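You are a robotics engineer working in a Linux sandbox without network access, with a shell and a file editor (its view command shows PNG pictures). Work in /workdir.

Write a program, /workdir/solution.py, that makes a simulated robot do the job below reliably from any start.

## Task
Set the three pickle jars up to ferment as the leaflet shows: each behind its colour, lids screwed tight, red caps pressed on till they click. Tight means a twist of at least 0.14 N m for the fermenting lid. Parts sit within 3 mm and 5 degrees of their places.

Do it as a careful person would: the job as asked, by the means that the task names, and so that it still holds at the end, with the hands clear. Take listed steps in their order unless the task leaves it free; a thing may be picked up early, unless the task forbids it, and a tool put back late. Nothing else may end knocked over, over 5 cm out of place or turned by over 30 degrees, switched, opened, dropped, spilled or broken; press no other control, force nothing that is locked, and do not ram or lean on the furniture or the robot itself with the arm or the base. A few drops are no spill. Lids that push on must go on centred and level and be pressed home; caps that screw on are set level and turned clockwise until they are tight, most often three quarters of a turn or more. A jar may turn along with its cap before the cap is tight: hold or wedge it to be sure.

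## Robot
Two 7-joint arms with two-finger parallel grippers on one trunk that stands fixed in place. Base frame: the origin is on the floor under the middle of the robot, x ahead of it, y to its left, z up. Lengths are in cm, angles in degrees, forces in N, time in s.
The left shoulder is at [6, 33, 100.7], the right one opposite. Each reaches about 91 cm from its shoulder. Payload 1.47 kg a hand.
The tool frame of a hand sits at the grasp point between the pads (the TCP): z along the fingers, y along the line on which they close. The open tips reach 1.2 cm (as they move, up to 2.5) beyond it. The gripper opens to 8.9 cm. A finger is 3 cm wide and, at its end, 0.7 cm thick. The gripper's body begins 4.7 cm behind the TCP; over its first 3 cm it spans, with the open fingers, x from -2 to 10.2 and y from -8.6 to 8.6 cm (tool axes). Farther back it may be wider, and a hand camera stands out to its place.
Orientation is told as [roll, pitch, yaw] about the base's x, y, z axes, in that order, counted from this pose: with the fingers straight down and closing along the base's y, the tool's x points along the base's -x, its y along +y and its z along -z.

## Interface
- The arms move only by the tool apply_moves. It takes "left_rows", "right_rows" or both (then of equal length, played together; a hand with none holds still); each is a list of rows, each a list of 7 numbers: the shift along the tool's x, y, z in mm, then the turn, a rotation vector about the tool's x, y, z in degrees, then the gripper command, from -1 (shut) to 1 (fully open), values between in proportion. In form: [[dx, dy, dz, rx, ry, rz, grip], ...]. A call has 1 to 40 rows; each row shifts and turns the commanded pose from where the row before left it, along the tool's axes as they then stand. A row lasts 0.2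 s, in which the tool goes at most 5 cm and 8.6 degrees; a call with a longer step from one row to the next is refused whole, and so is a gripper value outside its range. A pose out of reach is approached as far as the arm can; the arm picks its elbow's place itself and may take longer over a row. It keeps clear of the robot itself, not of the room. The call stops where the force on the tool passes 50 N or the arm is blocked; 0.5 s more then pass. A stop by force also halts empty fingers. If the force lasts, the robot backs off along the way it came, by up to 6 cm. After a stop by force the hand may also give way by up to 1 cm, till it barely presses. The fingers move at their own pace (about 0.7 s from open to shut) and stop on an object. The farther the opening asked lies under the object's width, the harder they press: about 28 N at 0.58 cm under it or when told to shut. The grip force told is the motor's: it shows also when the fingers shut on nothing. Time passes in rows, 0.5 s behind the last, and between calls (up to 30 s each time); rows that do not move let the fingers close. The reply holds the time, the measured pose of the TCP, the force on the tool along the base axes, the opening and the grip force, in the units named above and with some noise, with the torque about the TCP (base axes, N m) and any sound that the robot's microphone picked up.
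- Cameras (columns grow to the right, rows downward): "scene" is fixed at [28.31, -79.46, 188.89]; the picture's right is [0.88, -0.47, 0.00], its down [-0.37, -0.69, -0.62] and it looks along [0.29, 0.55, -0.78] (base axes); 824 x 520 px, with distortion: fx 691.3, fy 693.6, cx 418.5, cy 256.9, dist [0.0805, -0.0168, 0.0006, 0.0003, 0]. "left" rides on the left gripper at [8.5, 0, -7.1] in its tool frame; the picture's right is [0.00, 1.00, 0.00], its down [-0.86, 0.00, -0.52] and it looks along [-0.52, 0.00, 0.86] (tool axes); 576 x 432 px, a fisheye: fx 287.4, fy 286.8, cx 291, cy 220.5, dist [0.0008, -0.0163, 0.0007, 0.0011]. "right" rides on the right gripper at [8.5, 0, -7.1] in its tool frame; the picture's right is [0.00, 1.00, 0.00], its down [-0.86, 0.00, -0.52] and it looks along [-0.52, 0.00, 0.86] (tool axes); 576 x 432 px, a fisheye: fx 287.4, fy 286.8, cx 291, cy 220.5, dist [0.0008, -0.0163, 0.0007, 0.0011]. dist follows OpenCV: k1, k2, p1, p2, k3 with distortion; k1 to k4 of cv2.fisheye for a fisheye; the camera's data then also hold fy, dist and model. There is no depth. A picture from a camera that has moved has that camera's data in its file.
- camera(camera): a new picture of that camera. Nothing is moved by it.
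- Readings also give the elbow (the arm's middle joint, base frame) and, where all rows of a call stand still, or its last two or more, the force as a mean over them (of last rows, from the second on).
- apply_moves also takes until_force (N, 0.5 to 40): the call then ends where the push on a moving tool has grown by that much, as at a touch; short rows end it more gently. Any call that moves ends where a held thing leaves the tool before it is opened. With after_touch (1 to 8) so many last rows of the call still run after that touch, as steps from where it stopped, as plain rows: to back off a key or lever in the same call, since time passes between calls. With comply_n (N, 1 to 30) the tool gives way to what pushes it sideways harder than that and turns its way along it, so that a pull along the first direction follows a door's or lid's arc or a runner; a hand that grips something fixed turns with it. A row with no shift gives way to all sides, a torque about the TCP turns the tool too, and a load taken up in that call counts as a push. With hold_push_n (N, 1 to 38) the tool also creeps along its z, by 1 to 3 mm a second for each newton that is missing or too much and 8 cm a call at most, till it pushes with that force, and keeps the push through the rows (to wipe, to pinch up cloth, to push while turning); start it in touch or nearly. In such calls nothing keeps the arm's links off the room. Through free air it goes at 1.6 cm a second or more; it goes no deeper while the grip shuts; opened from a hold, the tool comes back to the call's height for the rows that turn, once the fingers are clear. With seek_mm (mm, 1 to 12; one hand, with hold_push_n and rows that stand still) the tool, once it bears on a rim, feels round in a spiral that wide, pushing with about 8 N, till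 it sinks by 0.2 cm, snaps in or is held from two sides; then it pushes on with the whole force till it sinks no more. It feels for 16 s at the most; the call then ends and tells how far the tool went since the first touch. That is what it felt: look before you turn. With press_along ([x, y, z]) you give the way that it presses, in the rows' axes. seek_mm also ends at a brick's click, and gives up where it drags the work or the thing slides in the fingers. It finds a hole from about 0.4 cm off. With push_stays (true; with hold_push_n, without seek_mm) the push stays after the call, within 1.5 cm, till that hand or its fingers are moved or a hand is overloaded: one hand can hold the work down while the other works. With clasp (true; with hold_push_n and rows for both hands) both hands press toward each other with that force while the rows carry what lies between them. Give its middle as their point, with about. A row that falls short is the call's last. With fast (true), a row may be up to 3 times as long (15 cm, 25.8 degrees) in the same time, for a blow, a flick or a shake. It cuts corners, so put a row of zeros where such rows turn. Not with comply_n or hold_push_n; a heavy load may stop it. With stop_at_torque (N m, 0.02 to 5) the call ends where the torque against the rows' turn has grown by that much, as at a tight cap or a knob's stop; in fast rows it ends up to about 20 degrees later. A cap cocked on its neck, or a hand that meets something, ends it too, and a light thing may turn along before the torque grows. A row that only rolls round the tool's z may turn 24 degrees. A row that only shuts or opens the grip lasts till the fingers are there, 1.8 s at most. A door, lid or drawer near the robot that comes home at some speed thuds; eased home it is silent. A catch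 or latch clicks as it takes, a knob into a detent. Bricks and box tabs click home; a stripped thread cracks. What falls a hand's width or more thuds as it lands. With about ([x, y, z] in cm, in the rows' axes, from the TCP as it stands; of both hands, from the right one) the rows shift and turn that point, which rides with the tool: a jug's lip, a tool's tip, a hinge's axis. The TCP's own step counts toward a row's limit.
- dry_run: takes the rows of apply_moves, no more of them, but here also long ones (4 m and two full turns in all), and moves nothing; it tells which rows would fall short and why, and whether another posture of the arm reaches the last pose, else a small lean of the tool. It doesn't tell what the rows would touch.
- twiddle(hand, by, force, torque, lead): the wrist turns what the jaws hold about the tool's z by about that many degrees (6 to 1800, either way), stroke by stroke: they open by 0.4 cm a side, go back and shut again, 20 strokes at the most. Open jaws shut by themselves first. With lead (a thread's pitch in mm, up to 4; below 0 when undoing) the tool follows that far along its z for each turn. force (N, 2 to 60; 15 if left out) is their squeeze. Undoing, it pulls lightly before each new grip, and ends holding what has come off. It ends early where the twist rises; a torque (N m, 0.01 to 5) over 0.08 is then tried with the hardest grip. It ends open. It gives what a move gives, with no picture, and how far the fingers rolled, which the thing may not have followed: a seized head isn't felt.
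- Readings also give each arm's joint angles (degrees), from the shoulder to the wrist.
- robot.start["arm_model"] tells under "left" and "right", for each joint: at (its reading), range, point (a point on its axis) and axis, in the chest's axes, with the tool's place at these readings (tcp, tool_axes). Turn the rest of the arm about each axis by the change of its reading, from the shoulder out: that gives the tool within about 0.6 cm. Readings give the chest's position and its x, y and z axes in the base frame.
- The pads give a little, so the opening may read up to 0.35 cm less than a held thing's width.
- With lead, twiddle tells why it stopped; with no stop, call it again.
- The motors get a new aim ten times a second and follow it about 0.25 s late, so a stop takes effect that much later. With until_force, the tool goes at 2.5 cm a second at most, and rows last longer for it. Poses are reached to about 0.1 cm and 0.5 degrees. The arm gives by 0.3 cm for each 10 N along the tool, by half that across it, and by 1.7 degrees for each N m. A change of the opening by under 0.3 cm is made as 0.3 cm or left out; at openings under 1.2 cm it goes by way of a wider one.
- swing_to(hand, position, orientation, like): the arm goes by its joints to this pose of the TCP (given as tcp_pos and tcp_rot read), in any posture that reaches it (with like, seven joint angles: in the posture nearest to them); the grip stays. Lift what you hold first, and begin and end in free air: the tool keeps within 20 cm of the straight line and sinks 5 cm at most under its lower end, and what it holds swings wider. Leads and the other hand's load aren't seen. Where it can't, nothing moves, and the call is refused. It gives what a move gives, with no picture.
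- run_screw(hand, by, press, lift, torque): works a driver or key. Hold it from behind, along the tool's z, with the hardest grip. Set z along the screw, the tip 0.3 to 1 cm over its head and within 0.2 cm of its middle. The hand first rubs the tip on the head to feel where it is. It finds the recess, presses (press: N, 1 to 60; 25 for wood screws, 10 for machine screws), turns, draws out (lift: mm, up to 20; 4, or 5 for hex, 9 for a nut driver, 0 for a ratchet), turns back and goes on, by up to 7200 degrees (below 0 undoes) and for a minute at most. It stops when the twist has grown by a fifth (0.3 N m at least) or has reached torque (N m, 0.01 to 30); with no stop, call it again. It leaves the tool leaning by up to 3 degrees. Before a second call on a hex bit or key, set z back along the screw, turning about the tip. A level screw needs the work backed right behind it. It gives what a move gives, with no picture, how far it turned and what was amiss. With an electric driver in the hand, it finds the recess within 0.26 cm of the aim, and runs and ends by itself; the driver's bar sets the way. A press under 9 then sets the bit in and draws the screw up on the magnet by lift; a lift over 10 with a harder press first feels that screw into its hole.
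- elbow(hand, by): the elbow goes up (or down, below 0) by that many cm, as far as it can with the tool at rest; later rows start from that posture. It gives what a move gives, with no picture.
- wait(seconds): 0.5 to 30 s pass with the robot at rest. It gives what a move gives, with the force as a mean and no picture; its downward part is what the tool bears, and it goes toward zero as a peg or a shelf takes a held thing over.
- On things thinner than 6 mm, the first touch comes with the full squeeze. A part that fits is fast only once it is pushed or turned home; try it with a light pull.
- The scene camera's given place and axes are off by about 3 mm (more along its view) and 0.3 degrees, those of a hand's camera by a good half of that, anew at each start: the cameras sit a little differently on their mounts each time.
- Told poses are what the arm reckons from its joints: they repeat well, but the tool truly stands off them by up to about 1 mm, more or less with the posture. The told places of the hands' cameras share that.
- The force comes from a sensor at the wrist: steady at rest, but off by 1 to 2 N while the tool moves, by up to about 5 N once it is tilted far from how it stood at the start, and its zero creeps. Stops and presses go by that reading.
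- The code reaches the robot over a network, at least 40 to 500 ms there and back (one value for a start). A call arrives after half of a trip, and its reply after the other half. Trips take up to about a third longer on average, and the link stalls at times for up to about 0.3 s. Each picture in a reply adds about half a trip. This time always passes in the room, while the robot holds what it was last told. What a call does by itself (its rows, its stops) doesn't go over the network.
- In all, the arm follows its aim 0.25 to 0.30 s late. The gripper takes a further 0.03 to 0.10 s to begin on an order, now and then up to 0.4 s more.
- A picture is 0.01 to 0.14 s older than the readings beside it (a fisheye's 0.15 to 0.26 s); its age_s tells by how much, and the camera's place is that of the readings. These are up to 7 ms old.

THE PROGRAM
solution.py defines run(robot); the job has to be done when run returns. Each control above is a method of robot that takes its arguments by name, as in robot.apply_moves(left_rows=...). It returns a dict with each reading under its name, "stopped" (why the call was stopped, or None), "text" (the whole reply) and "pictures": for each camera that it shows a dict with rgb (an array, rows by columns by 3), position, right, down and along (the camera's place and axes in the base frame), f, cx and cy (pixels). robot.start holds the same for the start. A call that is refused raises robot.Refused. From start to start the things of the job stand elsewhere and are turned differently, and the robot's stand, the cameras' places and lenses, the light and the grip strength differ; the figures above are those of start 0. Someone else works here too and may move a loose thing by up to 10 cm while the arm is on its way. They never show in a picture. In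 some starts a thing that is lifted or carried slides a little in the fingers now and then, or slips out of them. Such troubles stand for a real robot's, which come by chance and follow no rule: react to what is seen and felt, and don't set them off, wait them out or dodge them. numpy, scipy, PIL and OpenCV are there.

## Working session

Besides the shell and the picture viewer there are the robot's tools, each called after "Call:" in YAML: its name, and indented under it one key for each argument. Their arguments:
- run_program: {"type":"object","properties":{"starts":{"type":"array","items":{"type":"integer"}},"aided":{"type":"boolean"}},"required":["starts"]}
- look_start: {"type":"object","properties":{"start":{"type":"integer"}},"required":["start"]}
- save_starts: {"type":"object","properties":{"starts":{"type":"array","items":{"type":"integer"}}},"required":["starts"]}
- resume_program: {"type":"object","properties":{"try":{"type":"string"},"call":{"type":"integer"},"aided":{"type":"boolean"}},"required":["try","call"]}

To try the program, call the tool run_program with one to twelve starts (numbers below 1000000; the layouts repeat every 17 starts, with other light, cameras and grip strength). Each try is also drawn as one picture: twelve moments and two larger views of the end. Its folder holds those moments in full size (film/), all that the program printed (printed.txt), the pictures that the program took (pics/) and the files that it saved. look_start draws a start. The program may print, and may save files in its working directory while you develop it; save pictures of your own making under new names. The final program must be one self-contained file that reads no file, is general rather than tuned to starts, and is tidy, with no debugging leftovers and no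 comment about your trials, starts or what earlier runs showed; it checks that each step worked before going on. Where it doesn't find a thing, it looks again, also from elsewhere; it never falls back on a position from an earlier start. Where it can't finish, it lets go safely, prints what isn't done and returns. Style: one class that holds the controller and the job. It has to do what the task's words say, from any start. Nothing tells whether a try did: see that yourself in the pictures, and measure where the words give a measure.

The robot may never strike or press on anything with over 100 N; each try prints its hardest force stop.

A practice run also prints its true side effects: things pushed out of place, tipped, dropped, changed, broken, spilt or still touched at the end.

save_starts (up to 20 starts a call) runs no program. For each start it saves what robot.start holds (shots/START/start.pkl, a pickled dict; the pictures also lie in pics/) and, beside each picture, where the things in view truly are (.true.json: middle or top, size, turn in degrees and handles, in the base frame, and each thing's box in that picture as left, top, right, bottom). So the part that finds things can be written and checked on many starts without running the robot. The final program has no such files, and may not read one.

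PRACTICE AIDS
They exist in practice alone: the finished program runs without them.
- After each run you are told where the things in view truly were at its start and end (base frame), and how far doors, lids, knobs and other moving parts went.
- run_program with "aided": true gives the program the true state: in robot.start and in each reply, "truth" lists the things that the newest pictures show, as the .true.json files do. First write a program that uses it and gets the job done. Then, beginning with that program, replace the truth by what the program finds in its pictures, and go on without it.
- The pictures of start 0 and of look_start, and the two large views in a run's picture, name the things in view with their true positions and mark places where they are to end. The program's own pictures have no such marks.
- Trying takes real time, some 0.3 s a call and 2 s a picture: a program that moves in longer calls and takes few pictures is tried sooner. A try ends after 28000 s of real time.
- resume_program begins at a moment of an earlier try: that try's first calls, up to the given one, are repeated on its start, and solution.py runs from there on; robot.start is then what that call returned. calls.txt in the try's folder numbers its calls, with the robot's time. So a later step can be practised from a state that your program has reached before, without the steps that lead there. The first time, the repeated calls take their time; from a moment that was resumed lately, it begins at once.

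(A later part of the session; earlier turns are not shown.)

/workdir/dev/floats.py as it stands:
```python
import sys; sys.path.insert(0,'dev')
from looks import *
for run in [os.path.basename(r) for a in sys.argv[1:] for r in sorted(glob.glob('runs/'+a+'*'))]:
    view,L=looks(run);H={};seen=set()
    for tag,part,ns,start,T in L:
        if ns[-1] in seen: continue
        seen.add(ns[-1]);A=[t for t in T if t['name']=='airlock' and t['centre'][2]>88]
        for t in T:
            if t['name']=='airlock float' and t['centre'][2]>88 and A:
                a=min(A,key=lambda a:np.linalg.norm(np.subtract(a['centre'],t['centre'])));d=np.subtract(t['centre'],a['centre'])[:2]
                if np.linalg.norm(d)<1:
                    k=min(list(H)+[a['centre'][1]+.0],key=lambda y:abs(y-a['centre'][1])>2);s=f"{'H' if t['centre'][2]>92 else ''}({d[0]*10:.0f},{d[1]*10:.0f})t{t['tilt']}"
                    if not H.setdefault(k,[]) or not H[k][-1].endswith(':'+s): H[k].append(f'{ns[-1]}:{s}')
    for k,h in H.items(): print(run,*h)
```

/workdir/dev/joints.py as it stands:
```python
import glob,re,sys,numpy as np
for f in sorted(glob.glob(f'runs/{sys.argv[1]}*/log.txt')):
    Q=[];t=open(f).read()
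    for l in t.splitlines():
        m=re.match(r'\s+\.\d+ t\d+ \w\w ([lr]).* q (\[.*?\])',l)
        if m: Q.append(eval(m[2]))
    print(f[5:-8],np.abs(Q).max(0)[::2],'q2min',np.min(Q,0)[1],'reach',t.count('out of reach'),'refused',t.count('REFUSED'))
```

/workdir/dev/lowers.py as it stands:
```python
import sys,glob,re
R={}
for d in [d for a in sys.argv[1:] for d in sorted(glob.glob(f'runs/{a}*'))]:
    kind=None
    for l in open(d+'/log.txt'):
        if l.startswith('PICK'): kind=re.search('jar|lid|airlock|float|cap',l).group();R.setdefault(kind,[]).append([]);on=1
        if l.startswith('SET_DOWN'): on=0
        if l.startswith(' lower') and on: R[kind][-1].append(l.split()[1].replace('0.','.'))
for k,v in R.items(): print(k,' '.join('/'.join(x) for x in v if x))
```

```bash
cd /workdir && python3 dev/joints.py 020; python3 dev/floats.py 020; python3 dev/lowers.py 020
```

```text
020_start115 [ 97  78 176 174] q2min -34 reach 0 refused 0
020_start119 [ 91  86 173 155] q2min -14 reach 0 refused 0
020_start120 [104 108 164 158] q2min -34 reach 0 refused 0
020_start121 [ 88  79 169 165] q2min -14 reach 2 refused 0
020_start122 [ 79  97 138 150] q2min -17 reach 0 refused 0
020_start123 [ 85  80 162 163] q2min -14 reach 12 refused 0
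020_start126 [ 90  80 154 150] q2min -30 reach 0 refused 0
020_start128 [160 126  51 116] q2min -34 reach 0 refused 0
020_start129 [ 92  82  65 115] q2min -14 reach 0 refused 0
020_start133 [ 84  67  58 118] q2min -14 reach 0 refused 0
020_start115 336:H(1,0)t0 345:(0,3)t0
020_start115 358:H(0,1)t0 364:(0,-1)t0
020_start115 378:H(-1,1)t0 384:(-1,1)t0 411:(0,1)t0
020_start119 370:H(0,0)t0 379:(0,0)t0 468:(-1,0)t0
020_start119 392:H(0,-1)t0 399:(1,-1)t0 497:(0,0)t0
020_start119 411:H(1,-1)t1 418:(-1,-1)t0 440:(-3,-1)t3 468:(-2,-1)t3
020_start120 507:H(0,0)t0 512:(0,1)t0
020_start120 522:H(1,0)t0 531:(0,0)t0
020_start120 544:H(2,1)t0 552:(2,0)t0 623:(1,0)t0
020_start121 387:H(0,0)t0 392:(0,-3)t3
020_start121 405:H(1,0)t0 414:(0,1)t0 514:(-1,0)t0
020_start121 428:H(0,0)t0 437:(1,0)t0 463:(1,-1)t0
020_start122 354:H(1,0)t0 360:(0,1)t0 495:(-2,0)t0
020_start122 374:H(-1,0)t1 383:(-1,2)t0 523:(-2,1)t0
020_start122 395:H(0,1)t0 403:(0,0)t0
020_start126 391:H(1,0)t0 400:(1,0)t0
020_start126 412:H(1,0)t0 421:(0,0)t0 521:(-1,0)t0
020_start126 431:H(0,0)t0 436:(-1,1)t0
020_start128 356:H(-1,0)t0 365:(-1,0)t0
020_start128 377:H(1,0)t0 386:(0,2)t0
020_start129 322:H(-1,0)t0 327:(0,0)t0
020_start129 341:H(-1,0)t0 350:(0,0)t0 424:(0,1)t0
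020_start129 361:H(-1,0)t0 370:(-3,0)t0 450:(-3,0)t2
020_start133 352:H(-1,0)t0 361:(1,1)t0 427:(1,0)t0
020_start133 374:H(0,1)t0 383:(-1,1)t0 449:(0,-1)t0
020_start133 397:H(1,1)t0 402:(1,0)t0
jar .45 .48 .67 .43 .45 .43 .47 .50 .45 .49 .47 .50 .46 .48 .37 .49 .58 .48 .42 .45 .38 2.85/.94 .52 .39 .51 .43 .49 .42 .43 .43
lid .50 .50 .42 .51 .44 .45 .46 .49 .46 .48 1.45/.51 .49 .42 .44 .44 .47 .48 1.31/.48 .45 .44 .43 .51 .53 .51 .41 .44 .45 .43 .38 .41
airlock .45 .46 .46 .42 .51 .45 .46 .38 .49 .45 .50 .60 .52 .50 .52 .42 .35 .48 .40 .42 .49 .43 .45 .42 .46 .37 .34 .36 .41
float .05 .06 .12 .14 .05 -.07 -.01 .06 .01 -.05 .12 .09 .00 .06 .32 -.01 -.03 .08 -.04 .13 .00 -.05 .07 -.12 .03 .11
cap .70 .48 .88 .66 .64 .67 .66 .68 .64 .55 .58 .68 .71 .68 .70 .58 .60 .55 .64 .60 .64 .53 .53 .56
```

```bash
cd /workdir && wc -l dev/src/* && cat dev/src/a_geo.py dev/src/d_plan.py
```

```text
  102 dev/src/a_geo.py
  145 dev/src/b_vis.py
  383 dev/src/c_fit.py
  198 dev/src/d_plan.py
  219 dev/src/e_next.py
  513 dev/src/f_job.py
  107 dev/src/z_debug.py
 1667 total
"""Sets three pickle jars up to ferment: jars into the stand, then lids, airlocks, floats and caps.

Lengths are in cm, angles in degrees, forces in N. A pose is a position p with a matrix R whose
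columns are the frame's axes. A part's frame sits in the middle of its foot with z along its axis.
"""
from functools import lru_cache
from itertools import permutations, product
from types import SimpleNamespace as Record

import cv2
import numpy as np
from scipy.spatial.transform import Rotation

X, Y, Z = np.eye(3)
TOOL_DOWN = np.diag([-1.0, 1.0, -1.0])
OPEN = 8.89
CAMERA = np.array([8.5, 0.0, -7.1])

# Half width and height of each kind of part.
RADIUS = {"jar": 2.9, "lid": 2.9, "airlock": 1.7, "float": 1.1, "cap": 2.0}
HEIGHT = {"jar": 10.0, "lid": 2.7, "airlock": 9.4, "float": 3.6, "cap": 1.5, "stand": 3.4, "rack": 2.0,
          "mat": 1.0, "leaflet": 0.0}
ROUND = ("lid", "airlock", "float", "cap")
COLOURS = ("purple", "orange", "green")
POCKET_PITCH, POCKET_BACK = 8.2, 1.22


# ---------------------------------------------------------------- geometry

def unit(v):
    return v / (np.linalg.norm(v, axis=-1, keepdims=True) + 1e-12)


def turn(vector):
    """The matrix of a rotation vector given in degrees."""
    return cv2.Rodrigues(np.radians(np.asarray(vector, float)))[0]


def turn_vector(R):
    return Rotation.from_matrix(R).as_rotvec(degrees=True)


def heading(v):
    return np.degrees(np.arctan2(v[1], v[0]))


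def wrap(angle, period=360.0):
    return (angle + period / 2) % period - period / 2


def angle_between(a, b):
    return np.degrees(np.arccos(np.clip(unit(a) @ unit(b), -1, 1)))


def aim(azimuth, tilt):
    """Tool axes with the fingers tilted from straight down toward an azimuth, the camera on top."""
    return turn(azimuth * Z) @ turn(-tilt * Y) @ np.diag([1.0, -1.0, -1.0])


def middle(part):
    return part.p + part.R[:, 2] * HEIGHT[part.kind] / 2


def changed(record, **fields):
    return Record(**{**vars(record), **fields})


def moved(part, p, R):
    return changed(part, p=p, R=R)


def is_lying(part):
    return abs(part.R[2, 2]) < 0.5


def finger_reach(width):
    """How far the finger tips stand beyond the TCP at an opening."""
    return np.sqrt(5.5 ** 2 - (3.546 - (OPEN - width) / 2) ** 2) - 3.004


def box_points(xs, ys, zs, step=np.inf):
    """Points on the faces of a box, at most one step apart."""
    axes = [np.linspace(a, b, 2 + int(abs(b - a) / step)) for a, b in (xs, ys, zs)]
    grid = np.stack(np.meshgrid(*axes, indexing="ij"), -1)
    inner = np.zeros(grid.shape[:3], bool)
    inner[1:-1, 1:-1, 1:-1] = True
    return grid[~inner]


def finger_pieces(width, step=np.inf):
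    """Convex pieces of both fingers as points in the tool frame."""
    h, t = width / 2, finger_reach(width)
    knuckle = np.array([0, 5.05 + 0.41 * width, -3.55 - 0.25 * width - 0.0115 * width ** 2])
    pivot, bend = np.array([0, h + 1.05, t - 4.5]), np.array([0, h + 2.3, t - 5.9])
    joint = box_points((-1.35, 1.35), (-0.55, 0.55), (-0.55, 0.55), step)
    pieces = [box_points((-1.5, 1.5), (h, h + 0.7), (t - 3.8, t - 0.25), step),
              box_points((-1.25, 1.25), (h, h + 0.7), (t - 0.25, t), step),
              box_points((-0.8, 0.8), (h + 0.2, h + 1.25), (t - 4.5, t - 0.85), step),
              np.vstack([joint + p for p in np.linspace(pivot, bend, 3)]),
              np.vstack([joint * [0.5, 1, 1] + p for p in np.linspace(bend, knuckle - 0.55 * Y, 3)])]
    return pieces + [piece * [1, -1, 1] for piece in pieces]


# ---------------------------------------------------------------- room for the hand

SHOULDER = {"left": np.array([6.0, 33.0, 100.7]), "right": np.array([6.0, -33.0, 100.7])}
LONGEST_STRETCH, WIDEST_TWIST = 63.8, 150.0
JAW_ROOM = 0.9
MARGINS = (0.2, 0.6, 1.2, 2.0)
SLABS = {"stand": (12.5, 5.5), "rack": (11.0, 1.85), "mat": (13.0, 12.0)}


def solids(part):
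    """Convex pieces of a thing as points in the base frame."""
    def drum(radius, z0, z1):
        return np.vstack([circle(radius, z, 16)[:, 0] for z in (z0, (z0 + z1) / 2, z1)])

    if part.kind in SLABS:
        x, y = SLABS[part.kind]
        pieces = [box_points((-x, x), (-y, y), (0, HEIGHT[part.kind]))]
    elif part.kind == "jar":
        corners = box_points((-2.1, 2.1), (-2.1, 2.1), (0, 0))[::2]
        pieces = [np.vstack([drum(0.8, 0, 8.3) + corner for corner in corners]), drum(2.6, 8.3, 10)]
    elif part.kind == "lid":
        pieces = [drum(2.9, 0, 1.7), drum(1.0, 1.7, 2.7)]
    elif part.kind == "airlock":
        pieces = [drum(0.7, 0, 3.1), drum(1.7 if is_lying(part) else 1.9, 3.1, 9.4)]
    else:
        pieces = [drum(RADIUS[part.kind], 0, HEIGHT[part.kind])]
    return [part.p + piece @ part.R.T for piece in pieces]


def height_maps(floor, things):
    """How high things stand over each cell, widened by each of the margins."""
    heights = floor.copy()
    for thing in things:
        if thing.kind == "leaflet":
            x, y, _ = np.moveaxis((plane_points(0) - thing.p) @ thing.R, -1, 0)
            slope = thing.p[2] + np.minimum(1.0 + 1.9 * y, 28)
            heights = np.float32(np.where((np.abs(x) < 22) & (y > -0.3), np.maximum(slope, heights), heights))
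            continue
        for piece in solids(thing):
            hull = cv2.convexHull(np.round((piece[:, 1::-1] - CORNER[::-1]) / CELL).astype(np.int32))
            heights = np.maximum(heights, cv2.fillConvexPoly(np.zeros_like(heights), hull, piece[:, 2].max()))
    return np.stack([cv2.dilate(heights, disc(margin)) for margin in MARGINS], -1)


def depths(maps, points):
    """For each margin, how far the points would have to rise to be clear."""
    cells = np.clip(((points[:, :2] - CORNER) / CELL + 0.5).astype(int), 0, np.array(GRID) - 1)
    return (maps[cells[:, 0], cells[:, 1]] - points[:, 2:]).max(0)


@lru_cache(maxsize=None)
def hand_points(*widths):
    """Points on the fingers at these openings, and a little outside the hand, camera and wrist."""
    boxes = [((-2.5, 3.5), (-5.4, 5.4), (-10, -4.3), 1.5), ((-4.2, 4.2), (-4.9, 4.9), (-21, -8), 2),
             ((-6, -4), (-2, 2), (-12, -7.7), 2), ((4, 11.3), (-2.3, 2.3), (-13, -6), 2),
             ((-6, 6), (-6, 6), (-32, -20), 2.4)]
    return np.vstack([box_points(*box) for box in boxes] + [p for w in widths for p in finger_pieces(w, 0.9)])


def wrist_frame(hand, p, z):
    """The tool axes at which the last joint is at its middle, and the place of the wrist."""
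    flange = p - 24.7 * z
    outward = unit((flange - SHOULDER[hand]) * [1, 1, 0]) + 0.5 * Z
    x = unit(outward - (outward @ z) * z)
    return np.array([x, np.cross(z, x), z]).T, flange - 7.6 * x


def posture(hand, p, R):
    """How far the arm is stretched, and how far its last joint is twisted."""
    frame, wrist = wrist_frame(hand, p, R[:, 2])
    return np.linalg.norm(wrist - SHOULDER[hand]), heading(R[:, 0] @ frame)


def pose_cost(hand, p, R, width, maps, rise=5.0, room=JAW_ROOM):
    """The price of gripping or letting go at a pose; infinite where the hand cannot be."""
    stretch, twist = posture(hand, p, R)
    if stretch > LONGEST_STRETCH or abs(twist) > WIDEST_TWIST:
        return np.inf
    stretch = max(stretch, posture(hand, p + rise * Z, R)[0])
    if stretch > LONGEST_STRETCH:
        return np.inf
    points = p + hand_points(width, width + room) @ R.T
    if R[2, 2] > -0.7:
        points = np.vstack([points, wrist_frame(hand, p, R[:, 2])[1] + box_points((-6, 6), (-6, 6), (-6, -6), 2.4)])
    blocked = depths(maps, points) > -0.1
    if blocked[0]:
        return np.inf
    return blocked @ [0, 6, 2, 0.7] + 0.3 * max(stretch - 60, (40 - stretch) / 4, 0) ** 2 + (twist / 70) ** 2


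# ---------------------------------------------------------------- grasps

# The height on a part down to which the pads reach, and the leans of the hand from its axis, best first.
PAD_DOWN_TO = {"jar": 5.4, "lid": 0.3, "airlock": 5.5, "float": 2.8, "cap": 0.28}
UPRIGHT_LEANS = {"jar": (0, 8, 16, 24, 32, 42), "lid": (0, 8, 16, 24, 32, 40), "cap": (0, 8, 16, 24, 32, 40),
                 "airlock": (8, 68, 16, 0, 76, 28, 58, 42), "float": (12, 0, 24, 34, 44)}
LYING_LEANS = {"airlock": (72, 82, 62, 92, 102, 114, 126, 136), "float": (90, 82, 98, 74, 106, 116, 126)}


def hold(part, lean, spin, higher=0.0, flip=0):
    """The part's pose in the tool frame when the hand leans from its axis and is spun round it."""
    R = aim(spin, lean).T
    axis, forward = R[:, 2], np.cross(R[:, 2], Y)
    radius = RADIUS[part.kind]

    def pad_extent(direction):
        return 1.25 * abs(direction[0]) + 1.65 * abs(direction[2]) + 0.25 * np.abs(direction).max()

    foot = (finger_reach(2 * radius) - 1.9) * Z - (pad_extent(axis) + PAD_DOWN_TO[part.kind] + higher) * axis
    if is_lying(part):
        past_axis = radius - 0.3 - (radius + 1.2) * abs(np.sin(np.radians(spin)))
        foot = foot + max(pad_extent(forward) - past_axis, 0) * forward
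    return moved(part, turn(flip * Z) @ foot, turn(flip * Z) @ R)


def tool_pose(held, p, R):
    """Where the tool is when the part that it holds is at a pose."""
    return p - R @ held.R.T @ held.p, R @ held.R.T


def grasp_pose(grasp):
    p, R = tool_pose(grasp.held, grasp.part.p, grasp.part.R)
    return p, turn(grasp.skew * Z) @ R


def grasps(part, maps, skew=0):
    """Every way for either hand to take a part, cheapest first; fingers set askew turn it as they shut."""
    long, room = part.kind == "airlock", JAW_ROOM + 0.11 * abs(skew)
    if is_lying(part):
        leans = LYING_LEANS[part.kind]
        ways = product(leans, (0, -8, 8, -16, 16) if long else (0, -7, 7), (0, -1.6, 1.6) if long else (0,), (0, 180))
    else:
        leans = UPRIGHT_LEANS[part.kind]
        ways = product(leans, range(0, 360, 90 if part.kind == "jar" else 15), (0, 1.6) if long else (0,), (0,))
    cheapest = {}
    for lean, spin, higher, flip in ways:
        grasp = Record(part=part, lean=lean, held=hold(part, lean, spin, higher, flip), skew=skew, room=room)
        p, R = grasp_pose(grasp)
        awkward = 0.2 * leans.index(lean) ** 2 + 12 * abs(R[2, 1]) + 0.5 * abs(higher) + flip / 180
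        for hand in SHOULDER:
            cost = awkward + pose_cost(hand, p, R, 2 * RADIUS[part.kind], maps, room=room)
            key = hand, lean, flip, spin * (part.kind == "jar")
            if cost < (cheapest[key].cost if key in cheapest else np.inf):
                cheapest[key] = changed(grasp, hand=hand, cost=cost)
    return sorted(cheapest.values(), key=lambda grasp: grasp.cost)


def best_move(options, p, attitudes, maps):
    """The cheapest pair of a grasp and an attitude in which to set the part down at p, or None."""
    best = None
    for grasp in options:
        if best and grasp.cost >= best.cost:
            break
        for R in attitudes:
            tool = tool_pose(grasp.held, p, R)
            if tool[1][2, 2] < 0.3 and tool[1][2, 0] > -0.6:
                cost = grasp.cost + pose_cost(grasp.hand, *tool, 2 * RADIUS[grasp.part.kind], maps)
                if cost < (best.cost if best else np.inf):
                    best = Record(grasp=grasp, p=p, R=R, cost=cost)
    return best


def spun(step):
    return [turn(angle * Z) for angle in range(0, 360, step)]


def route(hand, start, end, cloud, maps, level, room):
    """Poses from one to another that keep some points of the tool frame over everything, but low."""
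    (p0, R0), (p1, R1) = start, end
    twists = posture(hand, p0, R0)[1], posture(hand, p1, R1)[1]
    turning = max(abs(twists[1] - twists[0]), angle_between(R0[:, 2], R1[:, 2]))
    distance, best = np.linalg.norm((p1 - p0)[:2]), None
    for bow in (0, 5, -5, 10, -10) if distance > 6 else (0,):
        shares = np.linspace(0, 1, 2 + int(max(np.hypot(distance, 3 * bow) / 1.2, turning / 4)))
        poses = []
        for s in shares:
            p = p0 + s * (p1 - p0) + bow * np.sin(np.pi * s) * unit(np.cross(Z, p1 - p0))
            frame = wrist_frame(hand, p, unit((1 - s) * R0[:, 2] + s * R1[:, 2]))[0]
            R = frame @ turn((twists[0] + s * (twists[1] - twists[0])) * Z)
            poses.append((p + max(depths(maps, p + cloud @ R.T)[level] + room, 0) * Z, R))
        heights = roof(shares, np.array([p[2] for p, _ in poses]))
        poses = [(np.r_[p[:2], z], R) for (p, R), z in zip(poses, heights)]
        excess = max(posture(hand, *pose)[0] for pose in poses) - LONGEST_STRETCH
        cost = heights.max() + 0.3 * abs(bow) + 20 * max(excess, 0)
        if best is None or cost < best[0]:
            best = cost, poses
    return best[1] + [end]


def roof(x, y):
    """The lowest arch over some points."""
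    corners = [0]
    while corners[-1] < len(x) - 1:
        i = corners[-1]
        corners.append(i + 1 + int(np.argmax((y[i + 1:] - y[i]) / (x[i + 1:] - x[i]))))
    return np.interp(x, x[corners], y[corners])
```

```bash
cd /workdir && cat dev/src/e_next.py
```

```text
# ---------------------------------------------------------------- choosing the next move

ORDER = ("jar", "lid", "airlock", "float", "cap")
# Heights of a part's foot over the stand's: at its first touch, when it is let go, and in the end.
TOUCH = {"jar": 3.4, "lid": 11.0, "airlock": 12.3, "float": 19.9, "cap": 19.9}
RELEASE = {"jar": 1.0, "lid": 10.0, "airlock": 10.5, "float": 17.2, "cap": 18.7}
SEAT = {"jar": 1.0, "lid": 9.6, "airlock": 10.5, "float": 15.0, "cap": 18.7}


def seat(scene, colour, kind, heights=SEAT):
    """A part in its place over the pocket behind a colour."""
    local = [POCKET_PITCH * (COLOURS.index(colour) - 1), POCKET_BACK, heights[kind]]
    return Record(kind=kind, colour=colour if kind == "jar" else None, stacked=True,
                  p=scene.stand.p + scene.stand.R @ local, R=scene.stand.R)


def bearer(scene, colour):
    """The thing that takes the next part at a colour."""
    count = scene.built[colour]
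    return changed(seat(scene, colour, ORDER[min(count, 3) - 1]), with_lid=True) if count else scene.stand


def obstacles(scene, loose=None, built=None):
    """Height maps of the scene with these loose parts, and so many parts stacked at each colour."""
    stacks = [seat(scene, colour, kind) for colour, count in (built or scene.built).items() for kind in ORDER[:count]]
    return height_maps(scene.floor, scene.fixed + [scene.stand] + stacks + (scene.loose if loose is None else loose))


def others(scene, *parts):
    return [other for other in scene.loose if all(other is not part for part in parts)]


def obstacles_at_its_turn(scene, part):
    rank = ORDER.index(part.kind)
    later = [other for other in scene.loose if ORDER.index(other.kind) > rank]
    return obstacles(scene, later, dict.fromkeys(COLOURS, rank + 1))


def open_colours(scene, part):
    return [colour for colour in COLOURS
            if scene.built[colour] <= ORDER.index(part.kind) and part.colour in (None, colour)]


def seat_maps(scene, part, colour):
    """What is in the hand's way at a seat; the stack under the part itself is not."""
    rank = ORDER.index(part.kind)
    built = {c: 0 if c == colour else max(scene.built[c], rank) for c in COLOURS}
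    return obstacles(scene, [other for other in others(scene, part) if ORDER.index(other.kind) >= rank], built)


def move_to_seat(scene, options, colour, maps):
    if not options:
        return None
    goal = seat(scene, colour, options[0].part.kind, RELEASE)
    move = best_move(options, goal.p, [goal.R] if goal.kind == "jar" else spun(15), maps)
    if move:
        move.colour = colour
    return move


def free_spots(scene, part, maps):
    """Level, empty places on the table or a mat, the handiest first."""
    room = 3.0 if part.kind in ("jar", "airlock") else 2.0
    top = cv2.dilate(maps[..., -1], disc(room))
    level = (top - cv2.erode(maps[..., 0], disc(room + 1)) < 0.1) & (top < scene.table + 1.5)
    things = np.array([thing.p for thing in scene.fixed + [scene.stand] if thing.kind != "leaflet"])
    low, high = things[:, :2].min(0) - [11, 10], things[:, :2].max(0) + [0, 10]
    spots = [np.r_[point[:2], z] for point, z, flat in
             zip(*(array[::10, ::10].reshape(-1, *array.shape[2:]) for array in (plane_points(0), top, level)))
             if flat and np.all(point[:2] > low) and np.all(point[:2] < high)]
    handy = np.array([60.0, (part.p[1] + scene.stand.p[1]) / 2])
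    spread = []
    for spot in sorted(spots, key=lambda spot: np.linalg.norm(spot[:2] - handy)):
        if all(np.linalg.norm(spot - other) > 5 for other in spread):
            spread.append(spot)
    return spread


def move_aside(scene, part, grip=None):
    """A move to a free place, best one from which the part can be taken straight to its seat, or None."""
    now, later = obstacles(scene, others(scene, part)), obstacles_at_its_turn(scene, part)
    options = [grip] if grip else grasps(part, now)
    if not options and is_lying(part):
        options = grasps(part, now, 35) or grasps(part, now, -35)
    seats = {colour: seat_maps(scene, part, colour) for colour in open_colours(scene, part)}
    rests = [(0 * Z, [R]) for R in spun(15)] if part.kind == "jar" else [(0 * Z, spun(15))]
    if part.kind in LYING:
        tipped = [R @ turn(90 * Y) for R in spun(30)]
        rests += [(RADIUS[part.kind] * Z - HEIGHT[part.kind] / 2 * R[:, 2], [R]) for R in tipped]
    moves = []
    for spot in free_spots(scene, part, now) if options else ():
        for offset, attitudes in rests:
            move = best_move(options, spot + offset, attitudes, now)
            if move:
                resting = moved(part, move.p, move.R)
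                again = grasps(resting, later)
                onward = [move_to_seat(scene, again, colour, maps) for colour, maps in seats.items()]
                if grip or any(onward):
                    wobbly = part.kind == "airlock" and not is_lying(resting)
                    move.cost += np.mean([step.cost if step else 15 for step in onward]) + 8 * wobbly
                    move.colour = None
                    moves.append(move)
        if len(moves) >= 8:
            break
    return min(moves, key=lambda move: move.cost, default=None)


def lowest_cost(options):
    return options[0].cost if options else np.inf


def make_way(scene, part):
    """A move that takes a part, or else a neighbour that hems it in, to a better place."""
    move = move_aside(scene, part)
    neighbours = [o for o in others(scene, part) if np.linalg.norm(middle(o) - middle(part)) < 14]
    groups = [[o] for o in neighbours] + [list(pair) for pair in permutations(neighbours, 2)]
    for group in groups:
        if not move and grasps(part, obstacles(scene, others(scene, part, *group))):
            move = move_aside(scene, group[0])
    return move


def next_move(scene, kind):
    """The next move toward seating the parts of a kind, or None if there is none."""
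    for part in scene.loose:
        if part.kind != kind and not hasattr(part, "settled"):
            part.settled = True
            late = lowest_cost(grasps(part, obstacles_at_its_turn(scene, part)))
            now = lowest_cost(grasps(part, obstacles(scene, others(scene, part)))) if late > 6 else late
            move = make_way(scene, part) if late == np.inf or late > now + 5 else None
            if move and move.cost + 2 < late:
                del part.settled
                return move
    parts = [part for part in scene.loose if part.kind == kind and open_colours(scene, part)]
    colours = [colour for colour in COLOURS if scene.built[colour] == ORDER.index(kind)]
    table = []
    for part in parts:
        options = grasps(part, obstacles(scene, others(scene, part)))
        table.append({colour: move_to_seat(scene, options, colour, seat_maps(scene, part, colour))
                      for colour in open_colours(scene, part)})
    table += [{}] * (len(colours) - len(table))
    plans = ([row.get(colour) for row, colour in zip(rows, colours)] for rows in permutations(table))
    plan = min(plans, key=lambda moves: sum(move.cost if move else 100 for move in moves))
    if any(plan):
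        return min(filter(None, plan), key=lambda move: 2 * move.grasp.cost - move.cost
                   - 0.05 * np.linalg.norm(move.p - SHOULDER[move.grasp.hand]))
    return next(filter(None, (make_way(scene, part) for part in parts)), None)


def best_stroke(scene, colour, ready):
    """The hand, its lean and the longest run of clockwise spins for screwing a lid."""
    lid, strokes = seat(scene, colour, "lid"), []
    maps = seat_maps(scene, lid, colour)
    for hand, lean in product(SHOULDER, (0, 10, 20, 30)):
        held = hold(lid, lean, 0)
        runs = [[]]
        for spin in heading(lid.p - SHOULDER[hand]) + np.arange(120, -121, -10):
            cost = pose_cost(hand, *tool_pose(held, lid.p, turn(spin * Z)), 2 * RADIUS["lid"], maps, rise=4.0)
            runs = runs[:-1] + [runs[-1] + [spin]] if cost < 8 else runs + [[]]
        spins = max(runs, key=len)
        if len(spins) > 2:
            strokes.append(Record(hand=hand, held=held, spins=spins,
                                  cost=lean / 8 + 36 / (len(spins) - 1) - (hand in ready)))
    if not strokes:
        raise RuntimeError("no hand can turn the lid")
    return min(strokes, key=lambda stroke: stroke.cost)


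def best_press(scene, colour):
    """The hand, the place of its lowest finger edge from the TCP, and its axes for pressing a cap."""
    cap, presses = seat(scene, colour, "cap"), []
    maps = seat_maps(scene, cap, colour)
    for hand, lean, aside in product(SHOULDER, (8, 16, 24, 32, 40), (0, -25, 25)):
        R = aim(heading(cap.p - SHOULDER[hand]) + aside, lean)
        tip = R @ [-1.15, 0, finger_reach(0) - 0.35] - 0.35 * Z
        cost = pose_cost(hand, cap.p + HEIGHT["cap"] * Z - tip, R, 0.0, maps, rise=3.0)
        presses.append((cost + (lean / 18) ** 2, hand, tip, R))
    return min(presses, key=lambda press: press[0])[1:]


def read_stack(scene, colour, views):
    """How many parts are stacked at a colour; it takes clearer signs to raise the count than to keep it."""
    for count in range(len(ORDER), 0, -1):
        top = seat(scene, colour, ORDER[count - 1])
        scores = [fit_resting(top, [view], rise=0.2).score for view in near_views(top, views, 5)]
        if max(scores, default=0) > (0.28 if count <= scene.built[colour] else 0.55):
            return count
    return 0


def read_scene(views, built):
    """All that the views show: the fixtures, how far each stack has got, and the loose parts."""
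    stands = search("stand", None, 1, views, [TABLE_HEIGHT], [])
    if not stands:
        return None
    table = stands[0].p[2]
    fixed = search("leaflet", None, 1, views, [table + 0.5], [])
    fixed += [moved(mat, np.r_[mat.p[:2], table], mat.R) for mat in search("mat", None, 2, views, [table], fixed)]
    fixed += search("rack", None, 1, views, [table + 1], fixed)
    scene = Record(table=table, floor=np.float32(table + 8 * cloth_heaps(views, table)), stand=stands[0],
                   fixed=fixed, loose=[], built=dict(built))
    for colour in COLOURS:
        scene.built[colour] = read_stack(scene, colour, views)
        jar = face_label(seat(scene, colour, "jar"), views, [seat(scene, other, "jar") for other in COLOURS])
        if scene.built[colour] == 1 and jar.sure and jar.R[:, 0] @ scene.stand.R[:, 0] < 0.5:
            scene.built[colour] = 0
            scene.loose.append(jar)
        elif scene.built[colour] == 0:
            scene.loose += search("jar", colour, 1, views, [table, table + 1], stands + fixed + scene.loose)
    scene.loose = [face_label(jar, views, scene.loose) for jar in scene.loose]
    for kind in ("lid", "cap", "float", "airlock"):
        count = sum(count <= ORDER.index(kind) for count in scene.built.values())
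        if count:
            rest = [without(view, scene.loose) for view in views] if kind == "airlock" else views
            found = search(kind, None, count, rest, [table, table + 1], stands + fixed + scene.loose)
            scene.loose += [open_end_down(part, views) if kind == "float" and is_lying(part) else part
                            for part in found]
    return scene
```

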